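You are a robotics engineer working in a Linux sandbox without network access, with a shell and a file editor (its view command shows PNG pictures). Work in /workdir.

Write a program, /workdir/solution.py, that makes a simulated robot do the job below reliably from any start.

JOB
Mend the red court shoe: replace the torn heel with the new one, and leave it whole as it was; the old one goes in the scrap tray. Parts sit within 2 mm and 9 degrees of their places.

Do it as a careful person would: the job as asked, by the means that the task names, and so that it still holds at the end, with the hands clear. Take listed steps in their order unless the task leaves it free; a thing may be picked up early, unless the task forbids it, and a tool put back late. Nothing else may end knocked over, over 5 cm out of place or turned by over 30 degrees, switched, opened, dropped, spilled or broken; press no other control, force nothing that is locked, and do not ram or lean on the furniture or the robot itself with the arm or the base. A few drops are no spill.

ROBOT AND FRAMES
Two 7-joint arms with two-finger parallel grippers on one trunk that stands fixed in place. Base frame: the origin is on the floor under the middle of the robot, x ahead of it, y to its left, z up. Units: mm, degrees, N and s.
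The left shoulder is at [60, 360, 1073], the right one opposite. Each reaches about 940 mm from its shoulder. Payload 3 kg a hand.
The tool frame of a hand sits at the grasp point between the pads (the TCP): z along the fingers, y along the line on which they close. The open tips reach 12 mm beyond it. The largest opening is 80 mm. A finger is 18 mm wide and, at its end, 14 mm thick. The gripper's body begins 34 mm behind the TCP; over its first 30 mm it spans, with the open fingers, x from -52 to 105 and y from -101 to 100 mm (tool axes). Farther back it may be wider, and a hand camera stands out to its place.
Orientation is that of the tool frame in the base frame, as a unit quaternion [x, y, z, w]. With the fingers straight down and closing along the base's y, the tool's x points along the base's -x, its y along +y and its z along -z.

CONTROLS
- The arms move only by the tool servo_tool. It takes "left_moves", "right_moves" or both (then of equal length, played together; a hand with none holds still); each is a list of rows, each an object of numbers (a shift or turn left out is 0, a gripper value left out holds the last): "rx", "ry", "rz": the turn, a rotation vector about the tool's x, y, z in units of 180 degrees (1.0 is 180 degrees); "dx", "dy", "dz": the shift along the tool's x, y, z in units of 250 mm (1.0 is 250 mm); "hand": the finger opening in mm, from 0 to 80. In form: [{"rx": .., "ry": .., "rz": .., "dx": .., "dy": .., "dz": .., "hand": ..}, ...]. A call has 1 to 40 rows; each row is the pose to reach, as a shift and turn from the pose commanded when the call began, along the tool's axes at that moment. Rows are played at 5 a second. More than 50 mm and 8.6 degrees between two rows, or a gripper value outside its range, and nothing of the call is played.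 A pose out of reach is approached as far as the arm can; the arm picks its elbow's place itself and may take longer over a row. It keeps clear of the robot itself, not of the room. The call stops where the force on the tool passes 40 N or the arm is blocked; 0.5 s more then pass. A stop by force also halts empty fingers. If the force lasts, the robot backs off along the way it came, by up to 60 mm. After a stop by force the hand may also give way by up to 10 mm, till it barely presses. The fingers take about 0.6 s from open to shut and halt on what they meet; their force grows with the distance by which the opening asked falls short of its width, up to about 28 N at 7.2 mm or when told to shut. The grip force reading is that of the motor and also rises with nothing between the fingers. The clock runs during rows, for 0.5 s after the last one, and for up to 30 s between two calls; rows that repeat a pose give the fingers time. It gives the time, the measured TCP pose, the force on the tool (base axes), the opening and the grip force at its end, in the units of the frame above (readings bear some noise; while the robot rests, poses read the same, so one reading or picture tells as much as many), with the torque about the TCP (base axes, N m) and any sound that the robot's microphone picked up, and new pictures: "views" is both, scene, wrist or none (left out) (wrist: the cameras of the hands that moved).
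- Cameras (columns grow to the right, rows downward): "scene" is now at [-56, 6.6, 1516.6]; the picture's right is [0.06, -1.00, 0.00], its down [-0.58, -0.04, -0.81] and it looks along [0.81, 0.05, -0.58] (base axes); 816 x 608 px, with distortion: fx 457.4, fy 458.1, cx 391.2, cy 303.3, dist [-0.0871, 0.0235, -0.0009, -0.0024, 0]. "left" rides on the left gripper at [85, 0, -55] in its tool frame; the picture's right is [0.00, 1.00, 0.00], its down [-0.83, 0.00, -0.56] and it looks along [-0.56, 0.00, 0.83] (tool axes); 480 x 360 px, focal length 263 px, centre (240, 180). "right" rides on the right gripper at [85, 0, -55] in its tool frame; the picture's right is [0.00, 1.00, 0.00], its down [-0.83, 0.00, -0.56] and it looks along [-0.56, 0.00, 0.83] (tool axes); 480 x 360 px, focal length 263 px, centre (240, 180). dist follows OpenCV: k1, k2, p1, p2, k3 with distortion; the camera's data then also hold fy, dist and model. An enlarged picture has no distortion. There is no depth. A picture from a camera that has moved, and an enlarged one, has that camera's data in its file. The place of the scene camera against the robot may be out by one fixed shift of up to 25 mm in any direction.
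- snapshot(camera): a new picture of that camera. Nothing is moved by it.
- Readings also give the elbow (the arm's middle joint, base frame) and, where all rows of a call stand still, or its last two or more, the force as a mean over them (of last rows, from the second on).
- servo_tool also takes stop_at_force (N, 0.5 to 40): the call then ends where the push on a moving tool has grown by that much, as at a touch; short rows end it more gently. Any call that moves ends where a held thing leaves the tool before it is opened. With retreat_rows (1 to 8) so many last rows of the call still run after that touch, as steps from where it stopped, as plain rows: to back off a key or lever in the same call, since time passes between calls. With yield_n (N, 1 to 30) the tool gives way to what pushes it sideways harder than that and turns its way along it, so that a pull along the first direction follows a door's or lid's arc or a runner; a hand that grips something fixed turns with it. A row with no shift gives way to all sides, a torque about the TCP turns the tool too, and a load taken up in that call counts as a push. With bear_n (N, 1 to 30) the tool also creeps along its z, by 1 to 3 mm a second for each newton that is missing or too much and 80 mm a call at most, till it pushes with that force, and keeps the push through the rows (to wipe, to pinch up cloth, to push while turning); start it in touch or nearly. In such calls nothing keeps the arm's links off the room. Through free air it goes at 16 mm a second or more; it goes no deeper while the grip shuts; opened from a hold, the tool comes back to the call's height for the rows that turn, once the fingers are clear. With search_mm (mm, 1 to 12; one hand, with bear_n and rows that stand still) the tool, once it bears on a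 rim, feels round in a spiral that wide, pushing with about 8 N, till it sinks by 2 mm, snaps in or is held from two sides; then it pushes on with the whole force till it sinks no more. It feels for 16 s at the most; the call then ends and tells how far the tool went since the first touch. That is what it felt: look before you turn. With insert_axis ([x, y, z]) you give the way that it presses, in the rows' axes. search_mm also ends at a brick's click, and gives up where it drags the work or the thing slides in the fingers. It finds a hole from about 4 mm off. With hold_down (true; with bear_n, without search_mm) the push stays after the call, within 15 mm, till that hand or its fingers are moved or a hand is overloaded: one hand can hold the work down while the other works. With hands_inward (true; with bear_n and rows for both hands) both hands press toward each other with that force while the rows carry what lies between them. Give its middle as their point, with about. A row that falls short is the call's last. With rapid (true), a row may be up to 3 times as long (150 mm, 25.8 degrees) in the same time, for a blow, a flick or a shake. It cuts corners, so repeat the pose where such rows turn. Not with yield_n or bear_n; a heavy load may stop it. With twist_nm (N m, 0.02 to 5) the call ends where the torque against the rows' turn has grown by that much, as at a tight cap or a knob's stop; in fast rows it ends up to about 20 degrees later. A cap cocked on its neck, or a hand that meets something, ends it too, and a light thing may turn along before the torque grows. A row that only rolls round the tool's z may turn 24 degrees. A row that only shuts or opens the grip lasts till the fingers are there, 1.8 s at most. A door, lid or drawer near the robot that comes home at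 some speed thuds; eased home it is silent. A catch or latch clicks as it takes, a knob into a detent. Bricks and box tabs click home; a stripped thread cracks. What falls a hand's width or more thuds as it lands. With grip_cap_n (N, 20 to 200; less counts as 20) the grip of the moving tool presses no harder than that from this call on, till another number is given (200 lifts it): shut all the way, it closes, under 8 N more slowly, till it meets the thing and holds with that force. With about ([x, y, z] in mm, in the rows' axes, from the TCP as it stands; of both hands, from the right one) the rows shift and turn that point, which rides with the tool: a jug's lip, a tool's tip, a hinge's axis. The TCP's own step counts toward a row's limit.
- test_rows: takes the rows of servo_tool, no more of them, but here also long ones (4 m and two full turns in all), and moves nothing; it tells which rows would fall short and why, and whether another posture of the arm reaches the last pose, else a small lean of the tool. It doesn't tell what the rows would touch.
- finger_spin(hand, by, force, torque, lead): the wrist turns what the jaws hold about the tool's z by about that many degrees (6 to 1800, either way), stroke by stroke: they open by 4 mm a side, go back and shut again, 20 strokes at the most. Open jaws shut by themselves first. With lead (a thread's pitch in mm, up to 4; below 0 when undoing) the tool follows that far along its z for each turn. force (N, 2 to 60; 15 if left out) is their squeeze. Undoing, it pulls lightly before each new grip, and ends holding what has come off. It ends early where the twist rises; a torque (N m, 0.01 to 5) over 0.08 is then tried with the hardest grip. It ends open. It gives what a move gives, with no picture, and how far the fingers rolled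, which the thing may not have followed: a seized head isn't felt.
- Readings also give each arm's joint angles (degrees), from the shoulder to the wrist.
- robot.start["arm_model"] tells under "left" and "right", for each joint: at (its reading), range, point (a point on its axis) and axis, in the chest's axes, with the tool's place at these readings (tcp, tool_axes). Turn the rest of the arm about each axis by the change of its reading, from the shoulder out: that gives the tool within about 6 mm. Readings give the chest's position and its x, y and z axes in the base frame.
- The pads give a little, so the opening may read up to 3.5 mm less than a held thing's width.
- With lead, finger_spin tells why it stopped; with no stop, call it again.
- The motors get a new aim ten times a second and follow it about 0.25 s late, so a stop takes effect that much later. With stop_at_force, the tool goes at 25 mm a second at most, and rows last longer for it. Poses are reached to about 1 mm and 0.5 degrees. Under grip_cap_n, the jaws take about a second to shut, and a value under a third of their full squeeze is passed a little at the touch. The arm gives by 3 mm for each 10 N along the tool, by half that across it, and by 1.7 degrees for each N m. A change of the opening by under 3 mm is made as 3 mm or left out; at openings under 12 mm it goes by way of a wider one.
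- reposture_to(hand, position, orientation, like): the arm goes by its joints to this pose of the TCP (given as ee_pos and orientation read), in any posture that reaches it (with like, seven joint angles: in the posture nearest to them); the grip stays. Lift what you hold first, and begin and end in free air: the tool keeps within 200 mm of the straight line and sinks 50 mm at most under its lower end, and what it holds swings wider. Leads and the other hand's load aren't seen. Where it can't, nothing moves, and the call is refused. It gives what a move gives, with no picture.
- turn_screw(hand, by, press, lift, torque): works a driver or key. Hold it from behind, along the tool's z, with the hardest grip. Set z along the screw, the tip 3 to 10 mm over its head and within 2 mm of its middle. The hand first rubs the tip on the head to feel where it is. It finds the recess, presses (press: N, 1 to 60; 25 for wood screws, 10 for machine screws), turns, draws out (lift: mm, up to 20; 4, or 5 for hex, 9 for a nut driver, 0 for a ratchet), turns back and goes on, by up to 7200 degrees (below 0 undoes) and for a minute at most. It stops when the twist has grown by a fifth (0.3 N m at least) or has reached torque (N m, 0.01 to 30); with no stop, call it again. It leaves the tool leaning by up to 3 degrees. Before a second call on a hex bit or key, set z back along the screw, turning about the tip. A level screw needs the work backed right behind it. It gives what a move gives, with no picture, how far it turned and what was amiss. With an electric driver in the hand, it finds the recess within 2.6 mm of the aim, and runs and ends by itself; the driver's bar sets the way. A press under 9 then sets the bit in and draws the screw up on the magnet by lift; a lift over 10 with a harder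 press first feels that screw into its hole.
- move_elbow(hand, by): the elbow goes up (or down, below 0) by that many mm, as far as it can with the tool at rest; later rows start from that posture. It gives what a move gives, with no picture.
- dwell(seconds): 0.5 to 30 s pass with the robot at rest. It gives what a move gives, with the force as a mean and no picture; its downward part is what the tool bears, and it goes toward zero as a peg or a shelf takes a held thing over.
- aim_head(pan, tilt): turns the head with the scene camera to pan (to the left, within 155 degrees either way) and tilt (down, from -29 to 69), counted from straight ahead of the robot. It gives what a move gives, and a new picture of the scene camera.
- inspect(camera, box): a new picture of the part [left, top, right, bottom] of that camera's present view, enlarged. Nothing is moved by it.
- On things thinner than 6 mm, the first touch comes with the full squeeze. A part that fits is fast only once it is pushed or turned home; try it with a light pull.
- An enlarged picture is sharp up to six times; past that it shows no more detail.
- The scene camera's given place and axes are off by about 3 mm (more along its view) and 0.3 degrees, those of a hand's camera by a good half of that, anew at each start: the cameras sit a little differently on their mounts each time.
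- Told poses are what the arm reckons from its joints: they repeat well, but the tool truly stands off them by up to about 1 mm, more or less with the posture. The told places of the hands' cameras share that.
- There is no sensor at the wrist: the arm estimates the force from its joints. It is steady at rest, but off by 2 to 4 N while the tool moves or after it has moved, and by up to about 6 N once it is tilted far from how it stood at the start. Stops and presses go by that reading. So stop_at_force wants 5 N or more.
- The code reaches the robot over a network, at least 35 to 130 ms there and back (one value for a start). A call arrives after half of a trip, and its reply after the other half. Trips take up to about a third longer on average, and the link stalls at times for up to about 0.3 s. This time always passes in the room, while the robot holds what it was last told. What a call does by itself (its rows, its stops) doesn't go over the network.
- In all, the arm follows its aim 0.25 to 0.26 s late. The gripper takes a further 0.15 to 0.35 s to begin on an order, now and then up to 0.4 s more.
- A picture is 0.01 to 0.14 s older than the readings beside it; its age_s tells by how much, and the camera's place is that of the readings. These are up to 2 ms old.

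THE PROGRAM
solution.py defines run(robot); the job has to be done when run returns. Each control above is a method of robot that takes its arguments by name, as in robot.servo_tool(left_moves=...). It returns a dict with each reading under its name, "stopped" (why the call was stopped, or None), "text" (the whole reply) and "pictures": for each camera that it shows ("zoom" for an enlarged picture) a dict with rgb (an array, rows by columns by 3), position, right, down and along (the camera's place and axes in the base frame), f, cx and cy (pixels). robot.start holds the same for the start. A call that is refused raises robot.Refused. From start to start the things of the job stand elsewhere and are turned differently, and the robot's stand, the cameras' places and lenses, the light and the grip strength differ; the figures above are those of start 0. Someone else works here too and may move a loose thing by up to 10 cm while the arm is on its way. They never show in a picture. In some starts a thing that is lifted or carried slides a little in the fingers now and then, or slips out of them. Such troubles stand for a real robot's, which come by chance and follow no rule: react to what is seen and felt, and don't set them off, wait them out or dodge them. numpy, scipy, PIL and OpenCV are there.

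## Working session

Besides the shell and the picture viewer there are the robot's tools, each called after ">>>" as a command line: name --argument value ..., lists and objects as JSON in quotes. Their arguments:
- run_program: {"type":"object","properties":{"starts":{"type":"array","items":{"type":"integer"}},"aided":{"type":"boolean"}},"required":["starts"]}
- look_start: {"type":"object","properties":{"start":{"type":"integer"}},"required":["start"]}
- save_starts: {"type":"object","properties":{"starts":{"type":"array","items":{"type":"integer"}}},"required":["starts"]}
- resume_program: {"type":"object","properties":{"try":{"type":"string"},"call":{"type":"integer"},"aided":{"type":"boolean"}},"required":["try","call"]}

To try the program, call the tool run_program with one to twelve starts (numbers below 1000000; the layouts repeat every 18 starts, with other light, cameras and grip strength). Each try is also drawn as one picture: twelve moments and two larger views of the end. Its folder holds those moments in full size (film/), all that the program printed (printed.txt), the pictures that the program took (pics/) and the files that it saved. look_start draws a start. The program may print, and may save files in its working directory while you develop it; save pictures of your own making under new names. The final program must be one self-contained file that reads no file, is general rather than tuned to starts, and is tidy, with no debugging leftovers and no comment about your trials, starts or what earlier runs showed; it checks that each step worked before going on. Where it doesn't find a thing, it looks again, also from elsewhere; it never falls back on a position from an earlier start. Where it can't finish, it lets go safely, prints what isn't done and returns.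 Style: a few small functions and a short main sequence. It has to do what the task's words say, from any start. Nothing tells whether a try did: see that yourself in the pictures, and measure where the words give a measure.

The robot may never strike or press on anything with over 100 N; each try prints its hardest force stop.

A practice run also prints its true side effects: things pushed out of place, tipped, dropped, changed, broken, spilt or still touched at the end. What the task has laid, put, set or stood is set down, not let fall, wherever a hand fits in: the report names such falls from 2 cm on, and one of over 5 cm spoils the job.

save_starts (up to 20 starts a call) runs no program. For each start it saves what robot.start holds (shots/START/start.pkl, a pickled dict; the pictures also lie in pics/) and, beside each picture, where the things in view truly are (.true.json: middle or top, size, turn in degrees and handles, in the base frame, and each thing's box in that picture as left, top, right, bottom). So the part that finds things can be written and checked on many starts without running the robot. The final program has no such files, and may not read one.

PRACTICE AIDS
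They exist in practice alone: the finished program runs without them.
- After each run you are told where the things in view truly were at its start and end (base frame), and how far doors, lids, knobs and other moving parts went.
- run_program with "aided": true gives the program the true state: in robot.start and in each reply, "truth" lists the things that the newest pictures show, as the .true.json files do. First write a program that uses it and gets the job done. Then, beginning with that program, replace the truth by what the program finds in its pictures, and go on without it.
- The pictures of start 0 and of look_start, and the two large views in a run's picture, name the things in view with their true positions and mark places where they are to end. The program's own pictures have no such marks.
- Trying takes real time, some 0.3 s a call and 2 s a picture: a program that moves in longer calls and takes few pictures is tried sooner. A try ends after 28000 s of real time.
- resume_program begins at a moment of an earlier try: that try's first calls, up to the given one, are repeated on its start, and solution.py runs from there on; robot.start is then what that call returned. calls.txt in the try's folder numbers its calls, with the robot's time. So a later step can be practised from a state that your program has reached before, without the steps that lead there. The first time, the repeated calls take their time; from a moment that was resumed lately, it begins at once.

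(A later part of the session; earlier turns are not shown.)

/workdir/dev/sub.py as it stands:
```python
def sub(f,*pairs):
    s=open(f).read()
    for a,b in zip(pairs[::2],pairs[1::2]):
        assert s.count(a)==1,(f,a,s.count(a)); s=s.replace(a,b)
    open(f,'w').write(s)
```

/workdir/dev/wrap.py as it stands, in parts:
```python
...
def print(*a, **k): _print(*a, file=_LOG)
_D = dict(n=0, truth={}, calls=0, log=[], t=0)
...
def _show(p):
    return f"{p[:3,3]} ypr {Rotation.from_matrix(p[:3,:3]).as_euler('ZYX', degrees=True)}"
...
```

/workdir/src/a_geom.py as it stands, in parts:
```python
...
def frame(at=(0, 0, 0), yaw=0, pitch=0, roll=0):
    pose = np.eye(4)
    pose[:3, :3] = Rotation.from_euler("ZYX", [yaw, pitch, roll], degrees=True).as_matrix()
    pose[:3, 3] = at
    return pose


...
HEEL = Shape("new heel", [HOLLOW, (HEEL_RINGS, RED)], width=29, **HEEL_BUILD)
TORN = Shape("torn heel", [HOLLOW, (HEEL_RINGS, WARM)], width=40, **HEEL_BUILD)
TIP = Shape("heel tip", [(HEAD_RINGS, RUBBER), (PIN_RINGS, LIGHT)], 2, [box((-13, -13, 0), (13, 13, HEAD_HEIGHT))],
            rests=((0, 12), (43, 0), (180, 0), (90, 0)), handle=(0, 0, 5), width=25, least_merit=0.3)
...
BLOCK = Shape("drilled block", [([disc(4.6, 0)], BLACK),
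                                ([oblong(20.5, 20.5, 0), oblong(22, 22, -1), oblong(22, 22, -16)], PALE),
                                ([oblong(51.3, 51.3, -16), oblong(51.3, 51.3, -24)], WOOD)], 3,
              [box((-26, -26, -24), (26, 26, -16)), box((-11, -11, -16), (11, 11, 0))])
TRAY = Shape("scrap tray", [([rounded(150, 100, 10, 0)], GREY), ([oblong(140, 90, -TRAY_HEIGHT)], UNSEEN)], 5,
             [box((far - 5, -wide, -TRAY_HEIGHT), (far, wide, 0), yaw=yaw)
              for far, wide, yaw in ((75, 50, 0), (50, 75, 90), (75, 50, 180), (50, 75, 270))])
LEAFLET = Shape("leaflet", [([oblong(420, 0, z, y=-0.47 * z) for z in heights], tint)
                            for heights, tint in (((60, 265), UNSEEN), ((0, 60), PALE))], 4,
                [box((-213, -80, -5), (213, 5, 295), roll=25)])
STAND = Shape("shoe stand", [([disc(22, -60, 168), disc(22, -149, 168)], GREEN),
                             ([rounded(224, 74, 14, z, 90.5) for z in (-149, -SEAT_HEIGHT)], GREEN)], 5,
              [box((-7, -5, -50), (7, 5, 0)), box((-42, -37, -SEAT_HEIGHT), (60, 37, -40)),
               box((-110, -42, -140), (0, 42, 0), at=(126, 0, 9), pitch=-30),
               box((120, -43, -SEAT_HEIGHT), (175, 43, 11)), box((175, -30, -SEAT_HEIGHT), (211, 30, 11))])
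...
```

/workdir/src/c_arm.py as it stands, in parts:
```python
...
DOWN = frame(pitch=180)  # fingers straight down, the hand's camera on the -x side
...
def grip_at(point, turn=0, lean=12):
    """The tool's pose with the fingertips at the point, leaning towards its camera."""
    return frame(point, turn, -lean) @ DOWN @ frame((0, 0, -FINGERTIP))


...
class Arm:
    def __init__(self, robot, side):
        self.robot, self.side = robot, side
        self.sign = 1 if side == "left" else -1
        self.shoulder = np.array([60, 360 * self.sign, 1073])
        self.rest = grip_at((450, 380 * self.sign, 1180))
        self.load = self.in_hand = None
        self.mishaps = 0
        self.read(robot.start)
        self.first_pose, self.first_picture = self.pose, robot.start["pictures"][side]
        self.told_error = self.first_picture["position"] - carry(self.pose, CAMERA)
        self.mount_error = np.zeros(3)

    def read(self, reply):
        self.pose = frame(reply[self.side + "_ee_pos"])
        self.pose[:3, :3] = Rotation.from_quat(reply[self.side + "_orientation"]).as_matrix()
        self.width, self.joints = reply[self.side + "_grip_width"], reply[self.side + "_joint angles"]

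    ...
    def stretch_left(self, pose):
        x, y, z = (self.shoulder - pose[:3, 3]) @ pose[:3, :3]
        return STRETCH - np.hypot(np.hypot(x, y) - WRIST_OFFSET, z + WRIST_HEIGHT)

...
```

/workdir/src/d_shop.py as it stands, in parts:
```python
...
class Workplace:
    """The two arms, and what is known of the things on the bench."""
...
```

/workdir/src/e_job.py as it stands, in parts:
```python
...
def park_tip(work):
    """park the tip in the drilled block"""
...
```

```bash
cd /workdir; cat src/b_*.py; cat dev/build.sh dev/wrap.py dev/x7.py dev/show.sh dev/trials.sh
```

```text
# ---------------------------------------------------------------- pictures

COMPASS = disc(2, 0)[::2, :2].T


def lens(picture):
    """The matrix that takes a ray to its pixel, times its depth."""
    return np.array([picture["f"] * picture["right"] + picture["cx"] * picture["along"],
                     picture["f"] * picture["down"] + picture["cy"] * picture["along"], picture["along"]])


def project(picture, points):
    pixels = (points - picture["position"]) @ lens(picture).T
    return pixels[..., :2] / pixels[..., 2:]


def pixel_size(picture, point):
    return (point - picture["position"]) @ picture["along"] / picture["f"]


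def paint(mask, pixels):
    """Fill the hull of the pixels in the mask and give the indices of its corners."""
    corners = cv2.convexHull(pixels.astype(np.float32), returnPoints=False)[:, 0]
    cv2.fillConvexPoly(mask, np.round(pixels[corners] * 16).astype(np.int32), 1, shift=4)
    return corners


def hide(picture, pose, corners):
    """Mark what lies behind the corners as out of sight."""
    paint(picture["hidden"], project(picture, carry(pose, corners)))


def outline(shape, pose, picture, hidden, gap):
    """Points along the visible outline (shape's frame), their outward normals in the picture and their tints."""
    covered = hidden.copy()
    last = np.array(covered.shape[::-1]) - 1
    found = []
    for rings, tint in shape.layers[::1 if carry(inv(pose), picture["position"])[2] > 0 else -1]:
        points, normals = [], []
        for k in range(max(1, len(rings) - 1)):
            corners = np.concatenate(rings[k:k + 2])
            pixels = project(picture, carry(pose, corners))
            a = paint(covered, pixels)
            b = np.roll(a, -1)
            ends = np.r_[0, np.cumsum(norm(corners[b] - corners[a], axis=1))]
            steps = np.linspace(0, ends[-1], max(12, int(ends[-1] / gap)), endpoint=False) + 0.1
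            edge = np.searchsorted(ends, steps) - 1
            share = (steps - ends[edge]) / np.diff(ends)[edge]
            points.append(corners[a[edge]] + share[:, None] * (corners[b] - corners[a])[edge])
            outward = (pixels[b] - pixels[a])[edge] @ [[0, -1], [1, 0]]
            normals.append(outward / norm(outward, axis=1, keepdims=True))
        points, normals = np.concatenate(points), np.concatenate(normals)
        beside = np.round(project(picture, carry(pose, points)) + 2 * normals).astype(int)
        seen = ((beside > 3) & (beside < last - 3)).all(1) & any(tint)
        seen[seen] = covered[beside[seen, 1], beside[seen, 0]] == 0
        found.append(np.c_[points, normals, np.tile(tint, (len(points), 1))][seen])
    return np.split(np.concatenate(found), [3, 5], axis=1)


def search(shape, picture, guesses, radius):
    """Slide each guessed pose over its level plane; give the best match with the edges and its score (up to 1)."""
    shrink = min(1, 2 * pixel_size(picture, np.mean(guesses, 0)[:3, 3]) / shape.grain)
    small = cv2.resize(picture["rgb"].astype(np.float32), None, fx=shrink, fy=shrink, interpolation=cv2.INTER_AREA)
    logs = cv2.GaussianBlur(np.log(small + 12), (0, 0), 1.3)
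    shown = 1 - cv2.resize(picture["hidden"], logs.shape[1::-1], interpolation=cv2.INTER_NEAREST)
    fields = {}
    for tint in {tint for _, tint in shape.layers}:
        slopes = np.dstack(np.gradient(logs @ np.float32(tint))[::-1])
        fields[tint] = -slopes * (shown / (norm(slopes, axis=2) + 0.04))[..., None]
    steps = np.arange(-radius, radius + 0.1, shape.grain)
    shifts = np.array(list(product(steps, steps, [0])))
    small_lens = np.array([[shrink, 0, shrink / 2 - 0.5], [0, shrink, shrink / 2 - 0.5], [0, 0, 1]]) @ lens(picture)
    moves = np.float32(small_lens @ shifts.T)[:, None]
    best, nothing = (guesses[0], 0), np.zeros_like(picture["hidden"])
    for guess in guesses:
        points, normals, tints = outline(shape, guess, picture, nothing, 1.5 * shape.grain)
        rays = np.float32(small_lens @ (carry(guess, points) - picture["position"]).T)[..., None]
        matches = np.zeros((len(points), len(shifts)), np.float32)
        for tint in {tuple(tint) for tint in tints}:
            own = (tints == tint).all(1)
            columns, rows, depths = rays[:, own] + moves
            falls = cv2.remap(fields[tint], columns / depths, rows / depths, cv2.INTER_NEAREST)
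            matches[own] = (falls @ np.float32(normals[own, :, None]))[..., 0]
        facing = np.float32(np.maximum(normals @ COMPASS, 0) ** 4)
        weakest_side = ((facing / (facing.sum(0) + 0.1)).T @ matches).min(0)
        scores = (matches.sum(0) / max(len(points), 12) + weakest_side) / 2
        if scores.max() > best[1]:
            best = shifted(guess, shifts[scores.argmax()]), scores.max()
    return best


def find_edges(picture, pixels, normals, tints, reach):
    """How far along its normal the strongest edge lies from each pixel, and its strength."""
    steps = np.arange(-reach - 5, reach + 6)
    where = np.moveaxis(pixels[:, None] + steps[:, None] * normals[:, None], -1, 0)[::-1]
    colours = np.stack([map_coordinates(plane, where, order=1, mode="nearest") for plane in picture["planes"]], -1)
    falls = (colours[:, 2:-4] - colours[:, 4:-2])
    levels = (colours[:, :-6] + colours[:, 6:]) / 2 + 12
    each = np.arange(len(pixels))
    strength = np.einsum("nsc,nc->ns", falls / levels, tints)[:, 2:-2]
    inside = np.einsum("nsc,nc->ns", np.log(colours[:, 2:-8] + 12), tints)
    for tint in np.unique(tints, axis=0):  # an edge counts less where its inner side lacks the layer's usual tint
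        own = (tints == tint).all(1)
        usual = np.median(inside[each, strength.argmax(1)][own])
        strength[own] *= np.exp(3 * np.minimum(inside[own] - usual, 0))
    peak = strength.argmax(1) + 2
    slope = np.einsum("nsc,nc->ns", falls, tints / levels[each, peak])
    peak += np.argmax([slope[each, peak + k] for k in (-1, 0, 1)], 0) - 1
    before, top, after = (slope[each, peak + k] for k in (-1, 0, 1))
    between = np.clip((before - after) / (2 * np.minimum(before - 2 * top + after, -1e-6)), -1, 1)
    return steps[peak + 3] + between, top


def refine(shape, pose, pictures, slack, reach, axes):
    """Pull the pose onto the edges; give it with the share of the outline that lies on one.

    Slack tells how far the pose may be off along and about the x, y and z of the axes.
    """
    weights = np.diag(1 / np.square(slack))
    change = np.zeros(6)

    def changed(by):
        return axes @ frame(by[:3], *by[:2:-1]) @ inv(axes) @ pose

    for span in np.geomspace(reach, 0.6, 9):
        slopes, misses, trust, hits = [], [], [], []
        trials = [changed(change + 0.01 * step) for step in np.eye(7, 6)]
        for picture in pictures:
            size = pixel_size(picture, pose[:3, 3])
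            points, normals, tints = outline(shape, trials[6], picture, picture["hidden"], shape.grain / 3)
            pixels = np.array([project(picture, carry(trial, points)) for trial in trials])
            offsets, strength = find_edges(picture, pixels[6], normals, tints, int(max(3, span / size)))
            slopes.append(((pixels[:6] - pixels[6]) * normals).sum(-1).T * size / 0.01)
            misses.append(offsets * size)
            trust.append(np.clip(strength / 0.1, 0, 1) ** 2)
            hits.append((np.abs(offsets) < max(2, 0.5 / size)) & (strength > 0.03))
        slopes, misses, trust, hits = map(np.concatenate, (slopes, misses, trust, hits))
        if len(hits) < 8:
            return pose, 0
        step = np.zeros(6)
        for _ in range(5):
            weighted = slopes.T * trust / (1 + ((misses - slopes @ step) / (0.35 * span)) ** 2) / 0.4 ** 2
            step = np.linalg.solve(weighted @ slopes + weights, weighted @ misses - weights @ change)
        change += step
    return changed(change), hits.mean()


def match(shape, pictures, groups, radius):
    """The pose that suits the pictures best, starting from each group of guesses, and its merit (up to 1)."""
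    best = groups[0][0], 0
    for guesses in groups:
        pose, score = search(shape, pictures[0], guesses, radius)
        height = shape.grain if len(pictures) > 1 else 0.01
        tilted = tilt_of(pose) > 5
        tilt = 10 if tilted else 0.01
        pose, share = refine(shape, pose, pictures, (15, 15, height, tilt, tilt, 10), 2 * shape.grain + 2,
                             frame(pose[:3, 3]))
        sunk = shape.lowest(guesses[0]) - shape.lowest(pose)
        merit = score * share * np.clip(2 - sunk / 3, 0, 1)
        if merit > best[1] and tilted == (tilt_of(pose) > 5):
            best = pose, merit
    return best


def enlarge(robot, name, camera, point, size):
    """An enlarged picture of what lies within the size around the point."""
    whole = np.array(camera["rgb"].shape[1::-1])
    half = whole / 2 * np.clip(2 * size / pixel_size(camera, point) / whole[1], 1 / 6, 1)
    middle = np.clip(project(camera, point), half, whole - half)
    box = [int(edge) for edge in np.r_[middle - half, middle + half]]
    picture = robot.inspect(camera=name, box=box)["pictures"]["zoom"]
    picture = dict(picture, **{key: np.array(picture[key], float) for key in ("position", "right", "down", "along")})
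    picture["cx"], picture["cy"] = picture["cx"] - 0.5, picture["cy"] - 0.5
    picture["planes"] = np.moveaxis(cv2.GaussianBlur(picture["rgb"].astype(np.float32), (0, 0), 1.3), -1, 0)
    picture["hidden"] = np.zeros(picture["rgb"].shape[:2], np.uint8)
    return picture

#!/bin/bash
cd /workdir
cat src/[a-z]_*.py > solution.py
[ "$1" = dev ] && cat dev/wrap.py >> solution.py
[ -n "$2" ] && cat "$2" >> solution.py
python3 -m py_compile solution.py && wc -l solution.py


# ================= development wrapper (not part of the solution)
import pickle, sys, time, traceback
np.set_printoptions(suppress=True, precision=1, linewidth=220)
_LOG = open("log.txt", "w", buffering=1); _print = print
def print(*a, **k): _print(*a, file=_LOG)
_D = dict(n=0, truth={}, calls=0, log=[], t=0)
_ALIAS = {"heel tip": "small heel tip", "heel tip's head": "small heel tip"}

class _Proxy:
    def __init__(s, robot):
        s._r = robot; s.Refused = robot.Refused; s.start = dict(robot.start)
        s._note(robot.start)
        pics = dict(s.start.get("pictures") or {})
        for c in ("scene", "left", "right"):
            if c not in pics: pics[c] = robot.snapshot(camera=c)["pictures"][c]
        s.start["pictures"] = pics
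    def _note(s, r):
        t = r.get("truth") or []
        if isinstance(t, dict): t = t.get("things", [])
        for o in t:
            if "centre" in o:
                was = _D["truth"].get(o["name"])
                if was and norm(np.subtract(was["centre"], o["centre"])) > 8 and not any(a.load and _ALIAS.get(a.load.name, a.load.name) == o["name"] for a in _D.get("arms", ())):
                    print(f"   MOVED {o['name']} @{was['call']} {was['centre']} y{was['yaw']} -> @{_D['calls']} {o['centre']} y{o['yaw']} t{o['tilt']}")
                _D["truth"][o["name"]] = dict(o, call=_D["calls"])
    def __getattr__(s, name):
        f = getattr(s._r, name)
        def call(**kw):
            r = f(**kw); _D["calls"] += 1; s._note(r); _D["t"] = r.get("time", _D["t"])
            if name == "servo_tool":
                side = "left" if "left_moves" in kw else "right"; rows = kw[side + "_moves"]
                ex = [l for l in r["text"].split("\n") if not l.startswith(("left", "right", "time", "chest", "head pan", "stop"))]
                if "stop_at_force" in kw or r["stopped"] or ex or "hand" in rows[0] or VERBOSE:
                    print(f"   #{_D['calls']} t{r['time']:.0f} {side[0]} n{len(rows)}", "g%s" % kw.get("stop_at_force", ""), np.array(r[side + "_ee_pos"]), "F", np.array(r[side + "_contact_force"]),
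                          "w", r[side + "_grip_width"], (r["stopped"] or "")[:70], ex or "")
            for arm in _D.get("arms", ()):
                o = arm.load and _D["truth"].get(_ALIAS.get(arm.load.name, arm.load.name))
                if o and o["call"] == _D["calls"]:
                    H = arm.pose.copy()
                    if arm.side + "_ee_pos" in r: H = frame(r[arm.side + "_ee_pos"]); H[:3, :3] = Rotation.from_quat(r[arm.side + "_orientation"]).as_matrix()
                    v = np.r_[carry(inv(H), o["centre"]), o["tilt"], (o["yaw"] - yaw_of(H @ DOWN) + 180) % 360 - 180]
                    if norm(v - _D.get("held", 0)) > 1.6: print(f"   #{_D['calls']} t{_D['t']:.0f} HELD {arm.load.name} {v} hand z {H[2,3]:.0f}"); _D["held"] = v
            return r
        return call
VERBOSE = False

def _tr(shape):
    o = _D["truth"].get(_ALIAS.get(shape.name, shape.name))
    return f"truth@{o['call']} {np.array(o['centre'])} y{o['yaw']:.0f} t{o['tilt']:.0f}" if o else ""
def _show(p):
    return f"{p[:3,3]} ypr {Rotation.from_matrix(p[:3,:3]).as_euler('ZYX', degrees=True)}"
def _slim(p): return {k: v for k, v in p.items() if k != "planes"}
def _draw(shape, pose, pic):
    im = np.ascontiguousarray(pic["rgb"]).copy(); im[pic["hidden"] > 0, 2] = 160
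    pts = outline(shape, pose, pic, pic["hidden"], shape.grain / 2)[0]
    for u in project(pic, carry(pose, pts)) if len(pts) else (): cv2.circle(im, tuple(np.round(u * 16).astype(int)), 14, (0, 255, 0), -1, shift=4)
    _D["n"] += 1; cv2.putText(im, f"{_D['n']} {shape.name}", (4, 16), 0, .55, (255, 255, 0), 1)
    cv2.imwrite(f"fit{_D['n']:02d}.jpg", im[..., ::-1]); return _D["n"]
_match, _refine = match, refine
_IN = [0]
def _name(shape): return [k for k, v in globals().items() if v is shape][0]
def match(shape, pictures, groups, radius):
    _IN[0] = 1; t0 = time.process_time(); p, m = _match(shape, pictures, groups, radius); _IN[0] = 0
    _D["log"].append(("match", _name(shape), [_slim(q) for q in pictures], groups, radius, p, m, dict(_D["truth"])))
    print(f" match {shape.name} r{radius} merit {m:.2f} {time.process_time() - t0:.0f}s", _show(p), "mid", carry(p, shape.middle), _tr(shape), [_draw(shape, p, q) for q in pictures]); return p, m
def refine(shape, pose, pictures, slack, reach, axes):
    p, sh = _refine(shape, pose, pictures, slack, reach, axes)
    if not _IN[0]:
        _D["log"].append(("refine", _name(shape), [_slim(q) for q in pictures], pose, slack, reach, axes, p, sh, dict(_D["truth"])))
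        print(f" refine {shape.name} share {sh:.2f}", f"in tool {(inv(axes) @ pose)[:3,3]} -> {(inv(axes) @ p)[:3,3]} rot", np.degrees(Rotation.from_matrix((inv(axes) @ p @ inv(pose) @ axes)[:3, :3]).as_rotvec()), [_draw(shape, p, q) for q in pictures])
    return p, sh
def _traced(f):
    def g(*a, **k):
        print(f"== {f.__name__} #{_D['calls']} t{_D['t']:.0f}", *([a[0].side, "turn", round(yaw_of(a[3] @ DOWN)), "lean", round(lean_of(a[3])), "world", round(yaw_of(a[2] @ a[3] @ DOWN)), round(lean_of(a[2] @ a[3]))] if f.__name__ == "close_on" else [_show(a[2])] if f.__name__ == "set_down" else []))
        try: r = f(*a, **k)
        except Trouble as e:
            if not hasattr(e, "_seen"): e._seen = 1; print("   !!", type(e).__name__, e)
            raise
        return r
    g.__name__, g.__doc__ = f.__name__, f.__doc__
    return g
for _n in "find_stand find_seat pull_tip park_tip scrap_torn_heel fit_new_heel fit_tip insert close_on set_down stand_up turn_over".split():
    if _n in globals(): globals()[_n] = _traced(globals()[_n])
_init = Workplace.__init__
def _init2(self, robot): _init(self, robot); _D["arms"] = self.left, self.right; _D["work"] = self
Workplace.__init__ = _init2
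_run = run
def run(robot):
    P = _Proxy(robot)
    try: (globals().get("_custom") or _run)(P)
    except SystemExit: pass
    except Exception as e: traceback.print_exc(file=_LOG); _print("EXC", repr(e))
    finally:
        pickle.dump(_D["log"], open("log.pkl", "wb"))
        print("calls", _D["calls"], "time", _D["t"])

import random
def _custom(robot):
    work = Workplace(robot); right = work.right; rnd = random.Random(int(1e3 * norm(right.first_pose[:3, 3])))
    for step in find_stand, find_seat, pull_tip:
        assert attempt(work, step)
    for trial in range(4):
        if not right.load:
            for _ in range(3):
                try: fetch(work, TIP, lambda arm, grip: arm is right and across(grip, 10, 23)); break
                except Setback: pass
        others = [carry(work.places[s], s.middle) for s in (BLOCK, HEEL, TRAY) if s in work.places]
        spot = max((work.on_bench(a, 105) for a in range(-10, 240, 20)), key=lambda s: min(100, *(norm(s - o) for o in others)) + rnd.random())
        work.handled = TIP
        for _ in range(500):
            goal = frame(spot + (rnd.uniform(0, 10), rnd.uniform(-20, 20), rnd.uniform(35, 75)), rnd.uniform(-90, 200)) @ grip_at((0, 0, 0), lean=rnd.choice((-45, -20, 12, 35)))
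            if work.room(right, goal) > 10: break
        else: raise SystemExit
        work.travel(right, goal)
        right.load = None; right.fingers(50); right.rise(50); robot.snapshot(camera="scene"); print("TRIAL", _tr(TIP))
        ok = attempt(work, park_tip); robot.snapshot(camera="right"); print("RESULT", ok, _tr(TIP), _tr(BLOCK), "t", _D["t"])
        if not ok: break
    print("The shoe is mended." if ok else "FAILED")
#!/bin/bash
# show.sh RUN FROM_PATTERN N
sed -n "/$2/,\$p" /workdir/runs/$1/log.txt | grep -v '^Trying\| n[235] g \|^  File' | sed -e 's/stopped in row.*force on.*/STOP/' -e 's/F \[.*\] w/w/' -e 's/  */ /g' -e 's/\[ /[/g' | cut -c1-170 | head -${3:-50}
for d in runs/$1*; do echo $d; grep 'TRIAL\|RESULT\|!!\|Error' $d/log.txt | sed -e 's/truth@[0-9]* //g; s/   !! Setback the heel tip/ ./; s/  */ /g; s/is not where it was/gone/; s/lies otherwise than it seemed/other/; s/is hard to get at/hard/; s/had to be turned up first/turned/' | cut -c1-70 | tr '\n' ' ' | sed 's/ TRIAL/\nTRIAL/g'; echo; done
```

```bash
cd /workdir; ls runs | tail -20; cat runs/041_start9/printed.txt | cut -c1-260 | head -80
```

```text
039_start1
039_start10
039_start12
039_start14
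039_start2
039_start5
039_start7
039_start8
040_start0
040_start1
040_start3
040_start4
040_start6
040_start9
041_start0
041_start1
041_start3
041_start4
041_start6
041_start9
```

```bash
cd /workdir; grep -n 'steps farther' runs/041_start9/log.txt | head -3; grep -v '^Trying' runs/041_start9/log.txt | sed -n '/TRIAL/,$p' | cut -c1-230 | head -70; grep -l 'steps farther' runs/*/log.txt
```

```text
59:   !! Setback the right arm cannot follow its way: row 1 steps farther than a row can; nothing moved
60:Trying to park the tip in the drilled block: the right arm cannot follow its way: row 1 steps farther than a row can; nothing moved.
62:   !! Setback the right arm cannot follow its way: row 1 steps farther than a row can; nothing moved
TRIAL truth@30 [577.  27. 862.] y163 t90
== park_tip #30 t60
 match heel tip r30 merit 0.15 1s [728.8 -18.2 874.3] ypr [174.2  22.2  79.9] mid [728.5 -20.  873.9] truth@34 [577.  27. 862.] y163 t90 [12, 13]
   !! Setback the heel tip is not where it was
== park_tip #34 t67
 match heel tip r100 merit 0.73 7s [573.5  25.4 863.1] ypr [162.3 -12.6  90.4] mid [572.8  23.7 863.2] truth@37 [577.  27. 862.] y163 t90 [14]
== stand_up #37 t73
 match heel tip r30 merit 0.70 1s [578.5  28.8 862. ] ypr [163.   -7.4  88.7] mid [577.7  27.1 862. ] truth@41 [577.  27. 862.] y163 t90 [15, 16]
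== close_on #41 t88 right turn 151 lean 101 world 43 12
   #42 t90 r n2 g [579.   33.1 901.2] F [-0.7 -0.6  1.8] w 49.7  
   #43 t94 r n19 g6 [579.4  32.9 866.9] F [-1.2 -0.5  1. ] w 49.7  
   #44 t96 r n5 g [579.3  32.9 866.9] F [-1.3 -0.3  1. ] w 24.4  
   #45 t99 HELD heel tip [  6.   -4.1   2.6  91.  122.2] hand z 932
== set_down #45 t99 [587.3 222.9 862.7] ypr [90.2 -7.4 88.7]
   #47 t107 r n24 g6 [591.3 224.  866.6] F [0.5 0.4 2.3] w 24.2 stopped in row 19 (right hand): the force on the tool changed by as mu 
   #48 t109 r n5 g [591.3 223.9 866.6] F [0.6 0.1 1.6] w 50.2  
   !! Setback the heel tip is hard to get at
== park_tip #49 t111
== stand_up #49 t111
 match heel tip r30 merit 0.75 1s [586.9 222.6 861.6] ypr [93.  -8.5 91.2] mid [585.1 222.8 861.7] truth@54 [585. 223. 862.] y93 t90 [17, 18]
== close_on #54 t123 right turn -98 lean -101 world -177 -10
   #55 t125 r n2 g [590.9 222.2 901.2] F [-0.5  0.4  0.7] w 50.2  
   #56 t130 r n19 g6 [591.5 222.9 865.3] F [0.8 0.1 1.7] w 50.2  
   #57 t132 r n5 g [591.5 223.  865.7] F [-0.6 -0.9  3. ] w 24.4  
   #58 t134 HELD heel tip [ -7.3   0.9   1.4  91.  -86. ] hand z 931
== set_down #58 t134 [587. 223. 860.] ypr [95.5 -6.5 51. ]
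   #59 t138 HELD heel tip [ -7.7   1.    1.3  51.  -87.2] hand z 896
   #60 t142 r n24 g6 [587.6 222.7 866.1] F [-0.5  2.2  2.2] w 24.4 stopped in row 17 (right hand): the force on the tool changed by as mu 
   #61 t144 r n5 g [587.6 222.6 866.1] F [-0.7  2.   2. ] w 50.4  
   !! Setback the heel tip had to be turned up first
== park_tip #62 t146
   !! Setback the right arm cannot follow its way: row 1 steps farther than a row can; nothing moved
== park_tip #63 t149
   !! Setback the right arm cannot follow its way: row 1 steps farther than a row can; nothing moved
== park_tip #64 t151
   !! Setback the right arm cannot follow its way: row 1 steps farther than a row can; nothing moved
== park_tip #65 t153
   !! Setback the right arm cannot follow its way: row 1 steps farther than a row can; nothing moved
== park_tip #66 t155
   !! Setback the right arm cannot follow its way: row 1 steps farther than a row can; nothing moved
== park_tip #67 t157
   !! Setback the right arm cannot follow its way: row 1 steps farther than a row can; nothing moved
== park_tip #68 t159
   !! Setback the right arm cannot follow its way: row 1 steps farther than a row can; nothing moved
RESULT False truth@70 [583. 221. 858.] y93 t45 truth@70 [602. 101. 862.] y-69 t0 t 161.2
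FAILED
calls 70 time 161.2
runs/012_start2/log.txt
runs/032_start1/log.txt
runs/032_start11/log.txt
runs/032_start12/log.txt
runs/032_start3/log.txt
runs/041_start9/log.txt
```

```bash
cd /workdir; tail -22 runs/041_start9/calls.txt | cut -c1-420; ls runs/041_start9; for r in 032_start1 032_start11; do grep -B6 -m1 'steps farther' runs/$r/log.txt | cut -c1-200; done
```

```text
49 111.0 s servo_tool
50 119.5 s servo_tool
51 120.9 s servo_tool
52 120.9 s inspect
53 123.0 s servo_tool
54 123.1 s inspect
55 125.4 s servo_tool
56 129.8 s servo_tool
57 131.8 s servo_tool
58 134.4 s servo_tool
59 137.9 s servo_tool
60 141.9 s servo_tool
61 144.1 s servo_tool
62 145.7 s servo_tool
63 148.9 s servo_tool
64 151.0 s servo_tool
65 153.0 s servo_tool
66 155.0 s servo_tool
67 157.1 s servo_tool
68 159.1 s servo_tool
69 161.2 s servo_tool
70 161.4 s snapshot
calls.txt
film
film.png
fit01.jpg
fit02.jpg
fit03.jpg
fit04.jpg
fit05.jpg
fit06.jpg
fit07.jpg
fit08.jpg
fit09.jpg
fit10.jpg
fit11.jpg
fit12.jpg
fit13.jpg
fit14.jpg
fit15.jpg
fit16.jpg
fit17.jpg
fit18.jpg
log.pkl
log.txt
pics
printed.txt
solution.py
       ~~~~~~~~~^^^^^^^^^^^^^^^^
  File "solution.py", line 431, in play
    if self.call("servo_tool", **{self.side + "_moves": rows + rows[-1:]}, **options)["stopped"]:
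       ~~~~~~~~~^^^^^^^^^^^^^^^^^^^^^^^^^^^^^^^^^^^^^^^^^^^^^^^^^^^^^^^^^^^^^^^^^^^^^
  File "solution.py", line 385, in call
    raise Setback(f"the {self.side} arm cannot follow its way: {refusal}") from None
<run_path>.Setback: the right arm cannot follow its way: row 1 steps farther than a row can; nothing moved
       ~~~~~~~~~^^^^^^^^^^^^^^^^
  File "solution.py", line 431, in play
    if self.call("servo_tool", **{self.side + "_moves": rows + rows[-1:]}, **options)["stopped"]:
       ~~~~~~~~~^^^^^^^^^^^^^^^^^^^^^^^^^^^^^^^^^^^^^^^^^^^^^^^^^^^^^^^^^^^^^^^^^^^^^
  File "solution.py", line 385, in call
    raise Setback(f"the {self.side} arm cannot follow its way: {refusal}") from None
<run_path>.Setback: the right arm cannot follow its way: row 1 steps farther than a row can; nothing moved
```

```bash
cd /workdir; python3 - <<'E'
exec(open('dev/sub.py').read())
sub('dev/wrap.py', """            r = f(**kw); _D["calls"] += 1;""", """            try: r = f(**kw)
            except s.Refused as e:
                print("   REFUSED", name, {k: ([{a: round(b, 3) for a, b in row.items()} for row in v[:2]], len(v)) if isinstance(v, list) and v and isinstance(v[0], dict) else v for k, v in kw.items()}, [(a.side, _show(a.pose @ DOWN), round(a.stretch_left(a.pose))) for a in _D["arms"]], [fr.name for fr in traceback.extract_stack()[-9:]]); raise
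            _D["calls"] += 1;""")
E
sed -i 's/^VERBOSE = False/VERBOSE = True/' dev/wrap.py; dev/build.sh dev dev/x7.py; sed -i 's/^VERBOSE = True/VERBOSE = False/' dev/wrap.py
```

```text
1097 solution.py
```

>>> run_program --starts '[9]' --aided true

```text
start 9: the program ran to its end; ended at 87 s after 42 calls; force stops 0; side effects: none; picture: runs/042_start9/film.png
truly, at the start (base frame, mm): new heel middle [683.0, 289.0, 873.0], turned 65.0 degrees; small heel tip middle [711.0, -27.0, 1006.0], turned 90.0 degrees; torn heel middle [711.0, -26.0, 984.0], turned 90.0 degrees; scrap tray top [637.0, -130.0, 854.0], turned -91.0 degrees; red court shoe middle [712.0, 65.0, 945.0], turned 90.0 degrees; drilled block middle [602.0, 101.0, 862.0], turned -69.0 degrees; scrap tray middle [637.0, -130.0, 864.0], turned -91.0 degrees
truly, at the end (base frame, mm): new heel middle [683.0, 289.0, 873.0], turned 65.0 degrees; small heel tip middle [605.0, 2.0, 858.0], turned -8.0 degrees; torn heel middle [711.0, -26.0, 984.0], turned 90.0 degrees; scrap tray top [637.0, -130.0, 854.0], turned -91.0 degrees; drilled block middle [602.0, 101.0, 862.0], turned -69.0 degrees; red court shoe middle [712.0, 65.0, 945.0], turned 90.0 degrees; scrap tray middle [637.0, -130.0, 864.0], turned -91.0 degrees; top stock chest drawer middle [705.0, 150.0, 723.0], slid to 0.0 (shut 0.0, open 343.0); leaflet middle [887.0, 147.0, 983.0], turned -93.0 degrees; second stock chest drawer middle [705.0, 150.0, 547.0], slid to 0.0 (shut 0.0, open 343.0)
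truly, parts that move: top stock chest drawer slides from 0 (shut) to 343 (open) mm: 0 at the start, 0 to 0 on the way, 0 at the end; second stock chest drawer slides from 0 (shut) to 343 (open) mm: 0 at the start, 0 to 0 on the way, 0 at the end
```

```bash
cd /workdir; grep 'match' runs/041_start9/log.txt | head -8 | cut -c1-200; diff <(sed -n 1,974p runs/041_start9/solution.py) <(cat src/[a-e]_*.py) | head -30
```

```text
 match shoe stand r100 merit 0.38 0s [ 727.3  -31.3 1007. ] ypr [89.5  0.   0. ] mid [728.2  59.2 898.5]  [3]
 match leaflet r36 merit 0.18 0s [815.8 153.3 850. ] ypr [86.4  0.   0. ] mid [877.9 149.4 982.5]  [4]
 match drilled block r100 merit 0.52 0s [616.4  93.9 874. ] ypr [20.5  0.  -0. ] mid [616.4  93.9 862. ] truth@0 [602. 101. 862.] y-69 t0 [5]
 match scrap tray r100 merit 0.55 0s [ 645.9 -142.   878. ] ypr [-1.3 -0.  -0. ] mid [ 645.9 -142.   864. ] truth@2 [ 637. -130.  864.] y-91 t0 [6]
 match new heel r100 merit 0.77 3s [699.7 285.1 896. ] ypr [63.4 -0.   0. ] mid [700.1 285.7 873. ] truth@8 [683. 289. 873.] y65 t0 [7]
 match heel tip's head r45 merit 0.70 0s [ 711.1  -26.5 1007.1] ypr [90.1  0.   0. ] mid [ 711.1  -26.3 1011.3] truth@12 [ 711.  -27. 1006.] y90 t0 [8, 9]
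 match heel tip's head r6 merit 0.77 0s [ 711.3  -27.2 1007.5] ypr [90.1 -0.   0. ] mid [ 711.3  -26.9 1011.6] truth@16 [ 711.  -27. 1006.] y90 t0 [10, 11]
 match heel tip r30 merit 0.15 1s [728.8 -18.2 874.3] ypr [174.2  22.2  79.9] mid [728.5 -20.  873.9] truth@34 [577.  27. 862.] y163 t90 [12, 13]
952c952
<     for _ in range(10):
---
>     for _ in range(20):
```

```bash
cd /workdir; cat > dev/x8.py <<'E'

def _custom(robot):
    work = Workplace(robot)
    seat = frame((711.1, -26.5, 1007.1), 90.1)
    work.places = {STAND: seat, TORN: seat, LEAFLET: frame((799.6, 158, 850), 86.4), BLOCK: frame((600.2, 98.7, 874), 20.5),
                   TRAY: frame((629.7, -137.2, 878), -1.3), HEEL: frame((683.5, 289.9, 896), 63.4), TIP: frame((587, 223, 860), 95.5, -6.5, 51)}
    print([(a.side, _show(a.pose @ DOWN), a.joints) for a in work.arms])
    try: park_tip(work)
    except Setback as e: print(e)
E
sed -i 's/^VERBOSE = False/VERBOSE = True/' dev/wrap.py; dev/build.sh dev dev/x8.py; sed -i 's/^VERBOSE = True/VERBOSE = False/' dev/wrap.py
```

```text
1083 solution.py
```

>>> resume_program --try "041_start9" --call 62 --aided true

```text
start 9: the program ran to its end; ended at 149 s after 5 calls; force stops 0; side effects: none; picture: runs/043_start9/film.png
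truly, at the start (base frame, mm): new heel middle [683.0, 289.0, 873.0], turned 65.0 degrees; small heel tip middle [711.0, -27.0, 1006.0], turned 90.0 degrees; torn heel middle [711.0, -26.0, 984.0], turned 90.0 degrees; scrap tray top [637.0, -130.0, 854.0], turned -91.0 degrees; red court shoe middle [712.0, 65.0, 945.0], turned 90.0 degrees; drilled block middle [602.0, 101.0, 862.0], turned -69.0 degrees; scrap tray middle [637.0, -130.0, 864.0], turned -91.0 degrees
truly, at the end (base frame, mm): new heel middle [683.0, 289.0, 873.0], turned 65.0 degrees; small heel tip middle [583.0, 221.0, 858.0], turned 93.0 degrees; torn heel middle [711.0, -26.0, 984.0], turned 90.0 degrees; scrap tray top [637.0, -130.0, 854.0], turned -91.0 degrees; drilled block middle [602.0, 101.0, 862.0], turned -69.0 degrees; red court shoe middle [712.0, 64.0, 945.0], turned 90.0 degrees; leaflet middle [887.0, 147.0, 983.0], turned -93.0 degrees; top stock chest drawer middle [705.0, 150.0, 723.0], slid to 0.0 (shut 0.0, open 343.0); scrap tray middle [637.0, -130.0, 864.0], turned -91.0 degrees
truly, parts that move: top stock chest drawer slides from 0 (shut) to 343 (open) mm: 0 at the start, 0 to 0 on the way, 0 at the end; second stock chest drawer slides from 0 (shut) to 343 (open) mm: 0 at the start, 0 to 0 on the way, 0 at the end
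```

```bash
cd /workdir; cat runs/043*/log.txt | cut -c1-700 | head -30
```

```text
[('left', '[ 447.4  379.1 1193.6] ypr [ -0.2 -11.8   0. ]', [-0.4, -38.8, -2.1, 139.8, -0.9, 67.1, -2.1]), ('right', '[587.4 222.6 910.7] ypr [-179.8   49.8    0.1]', [65.6, 45.6, -17.9, 86.1, -57.8, 32.3, -78.2])]
== park_tip #0 t0
   #1 t149 r n37 g [ 587.2  219.3 1020.7] F [-1.   1.3  1.2] w 50.4  
   REFUSED servo_tool {'right_moves': ([{'dx': 0.034, 'dy': 0.167, 'dz': 0.035, 'rx': -0.282, 'ry': -0.081, 'rz': 0.836}, {'dx': 0.035, 'dy': 0.173, 'dz': 0.036, 'rx': -0.277, 'ry': -0.066, 'rz': 0.867}], 7)} [('left', '[ 447.4  379.1 1193.6] ypr [ -0.2 -11.8   0. ]', 311), ('right', '[ 587.2  219.3 1020.7] ypr [167.5  45.7  -0.2]', 72)] ['park_tip', 'fetch', 'locate', 'measure', 'travel', 'move', 'play', 'call', 'call']
   !! Setback the right arm cannot follow its way: row 1 steps farther than a row can; nothing moved
the right arm cannot follow its way: row 1 steps farther than a row can; nothing moved
calls 1 time 149.1
```

```bash
cd /workdir; cat >> dev/x8.py <<'E'
_play = Arm.play
def _play2(self, poses, opening=None, **o):
    print("PLAY", len(poses)); [print("   ", _show(p @ DOWN)) for p in poses[:12] + poses[-8:]]
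    return _play(self, poses, opening, **o)
Arm.play = _play2
_call = Arm.call
def _call2(self, c, **k):
    r = _call(self, c, **k); print(r["text"]); return r
Arm.call = _call2
E
dev/build.sh dev dev/x8.py
```

```text
1092 solution.py
```

>>> resume_program --try "041_start9" --call 62 --aided true

```text
start 9: the program ran to its end; ended at 149 s after 5 calls; force stops 0; side effects: none; picture: runs/044_start9/film.png
truly, at the start (base frame, mm): new heel middle [683.0, 289.0, 873.0], turned 65.0 degrees; small heel tip middle [711.0, -27.0, 1006.0], turned 90.0 degrees; torn heel middle [711.0, -26.0, 984.0], turned 90.0 degrees; scrap tray top [637.0, -130.0, 854.0], turned -91.0 degrees; red court shoe middle [712.0, 65.0, 945.0], turned 90.0 degrees; drilled block middle [602.0, 101.0, 862.0], turned -69.0 degrees; scrap tray middle [637.0, -130.0, 864.0], turned -91.0 degrees
truly, at the end (base frame, mm): new heel middle [683.0, 289.0, 873.0], turned 65.0 degrees; small heel tip middle [583.0, 221.0, 858.0], turned 93.0 degrees; torn heel middle [711.0, -26.0, 984.0], turned 90.0 degrees; scrap tray top [637.0, -130.0, 854.0], turned -91.0 degrees; drilled block middle [602.0, 101.0, 862.0], turned -69.0 degrees; red court shoe middle [712.0, 64.0, 945.0], turned 90.0 degrees; leaflet middle [887.0, 147.0, 983.0], turned -93.0 degrees; top stock chest drawer middle [705.0, 150.0, 723.0], slid to 0.0 (shut 0.0, open 343.0); scrap tray middle [637.0, -130.0, 864.0], turned -91.0 degrees
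truly, parts that move: top stock chest drawer slides from 0 (shut) to 343 (open) mm: 0 at the start, 0 to 0 on the way, 0 at the end; second stock chest drawer slides from 0 (shut) to 343 (open) mm: 0 at the start, 0 to 0 on the way, 0 at the end
```

```bash
cd /workdir; cat runs/044*/log.txt | cut -c1-300 | head -60
```

```text
[('left', '[ 447.4  379.1 1193.6] ypr [ -0.2 -11.8   0. ]', [-0.4, -38.8, -2.1, 139.8, -0.9, 67.1, -2.1]), ('right', '[587.4 222.6 910.7] ypr [-179.8   49.8    0.1]', [65.6, 45.6, -17.9, 86.1, -57.8, 32.3, -78.2])]
== park_tip #0 t0
PLAY 42
    [587.4 222.6 938.2] ypr [-179.8   49.8    0.1]
    [587.4 222.6 965.7] ypr [-179.8   49.8    0.1]
    [587.4 222.6 993.2] ypr [-179.8   49.8    0.1]
    [ 587.4  222.6 1020.7] ypr [-179.8   49.8    0.1]
    [ 587.5  221.2 1020.7] ypr [175.   48.    0.1]
    [ 587.6  219.8 1020.7] ypr [169.9  46.3   0.1]
    [ 587.6  218.3 1020.7] ypr [164.7  44.5   0.1]
    [ 587.7  216.9 1020.7] ypr [159.6  42.7   0.1]
    [ 587.8  215.5 1020.7] ypr [154.5  41.    0.1]
    [ 587.9  214.1 1020.7] ypr [149.3  39.2   0.1]
    [ 588.   212.7 1020.7] ypr [144.2  37.4   0.1]
    [ 588.   211.3 1020.7] ypr [139.   35.7   0.1]
    [ 589.9  178.7 1020.7] ypr [20.8 -4.9  0. ]
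    [ 590.   177.3 1020.7] ypr [15.7 -6.7  0. ]
    [ 590.1  175.8 1020.7] ypr [10.5 -8.5  0. ]
    [ 590.2  174.4 1020.7] ypr [  5.4 -10.2   0. ]
    [ 590.2  173.  1020.7] ypr [  0.3 -12.   -0. ]
    [590.2 173.  991.2] ypr [  0.3 -12.   -0. ]
    [590.2 173.  961.8] ypr [  0.3 -12.   -0. ]
    [590.2 173.  932.3] ypr [  0.3 -12.   -0. ]
time: 149.0
left_ee_pos: [447.4, 379.3, 1193.5]
left_orientation: [0.002, 0.995, 0.0, 0.103]
left_contact_force: [-0.8, 0.1, 0.2]
left_ft_torque: [-0.01, 0.01, -0.03]
left_grip_width: 0.0
left_grasp_force: 20.8
left_joint angles: [-0.4, -38.8, -2.1, 139.8, -0.9, 67.1, -2.1]
left_elbow: [-73.9, 362.1, 1371.0]
right_ee_pos: [587.1, 219.4, 1020.4]
right_orientation: [0.916, -0.099, 0.386, 0.039]
right_contact_force: [-2.3, 2.9, 1.0]
right_ft_torque: [-0.34, 0.04, -0.06]
right_grip_width: 50.4
right_grasp_force: 0.0
right_joint angles: [63.7, 38.7, -12.6, 79.2, -44.6, 51.8, -87.5]
right_elbow: [191.3, -134.1, 1269.0]
right hand out of reach, approached as far as the arm can: row 7 (row 7: the arm would meet the other arm; short by 1.0 mm and 3.0 degrees)
right joints allow a turn about the tool's z of: [250.0, -120.0]
chest position: [0.1, 0.1, 1073.0]
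chest axes: [[1.0, 0.0, 0.0], [0.0, 1.0, -0.0001], [0.0, 0.0001, 1.0]]
head pan, tilt: [4.9, 43.1]
   REFUSED servo_tool {'right_moves': ([{'dx': 0.035, 'dy': 0.168, 'dz': 0.033, 'rx': -0.282, 'ry': -0.079, 'rz': 0.837}, {'dx': 0.036, 'dy': 0.173, 'dz': 0.034, 'rx': -0.277, 'ry': -0.064, 'rz': 0.867}], 7)} [('left', '[ 447.4  379.1 1193.6] ypr [ -0.2 -11.8   0. ]', 311), ('right', '[ 587.1  219.4
   !! Setback the right arm cannot follow its way: row 1 steps farther than a row can; nothing moved
the right arm cannot follow its way: row 1 steps farther than a row can; nothing moved
calls 1 time 149.0
```

View /workdir/runs/041_start9/film.png

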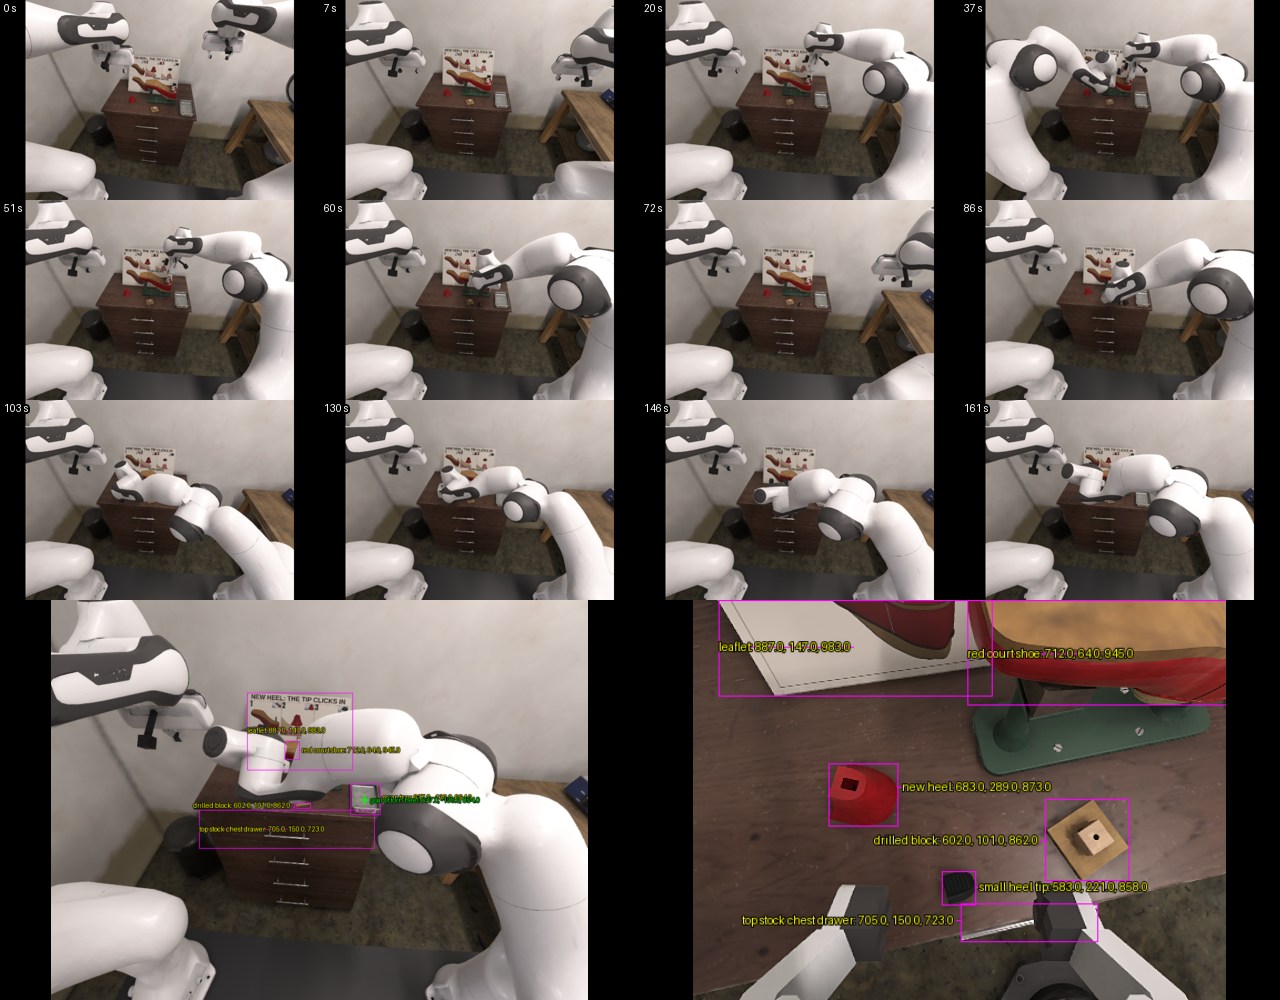

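```bash
cd /workdir; grep -h 'refine finger' runs/03[6-9]*/log.txt | cut -c1-150 | awk '{print $5}' | sort | uniq -c | head -20; cat dev/sum.py
```

```text
      6 0.75
     12 0.76
     12 0.77
     11 0.78
      7 0.79
      2 0.81
import sys,glob,re
for d in sorted(glob.glob(f'runs/{sys.argv[1]}_*'),key=lambda s:int(s.split('start')[1])):
    L=open(d+'/log.txt').read().split('\n'); out=[]; step=''
    for l in L:
        if l.startswith('== ') and l.split()[1] not in('close_on','insert','set_down'): step=l.split()[1][:9]
        if '!!' in l:
            t=f"{step}:{re.sub('(Setback|the) ','',l.strip()[3:])[:40]}"
            if out and out[-1].rstrip('+')==t: out[-1]+='+'
            else: out.append(t)
        if 'MOVED' in l:
            t='MV '+l.split()[2]+' '+re.sub(r'\.0','',l.split('->')[1].split(' ',2)[2])
            if out and out[-1].startswith('MV'): out[-1]=t
            else: out.append(t)
        if l.startswith('MODE'): out.append(l[5:6])
        if 'Traceback' in l: out.append('TRACEBACK')
    print(d.split('start')[1], 'OK ' if 'mended' in L[-3] else 'BAD', L[-2].split()[-1], 'picks',sum('== close_on' in l for l in L),'pokes',sum((' g5 ' in l or ' g8 ' in l) and 'stopped' in l for l in L),'snap',sum('snap' in l for l in L),'|',' ; '.join(out)[:int(sys.argv[2]) if len(sys.argv)>2 else 500])
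```

```bash
cd /workdir; python3 - <<'E'
exec(open('dev/sub.py').read())
sub('src/c_arm.py', "grip_at((450, 380 * self.sign, 1180))", "grip_at((440, 460 * self.sign, 1180))")
E
dev/build.sh dev
```

```text
1074 solution.py
```

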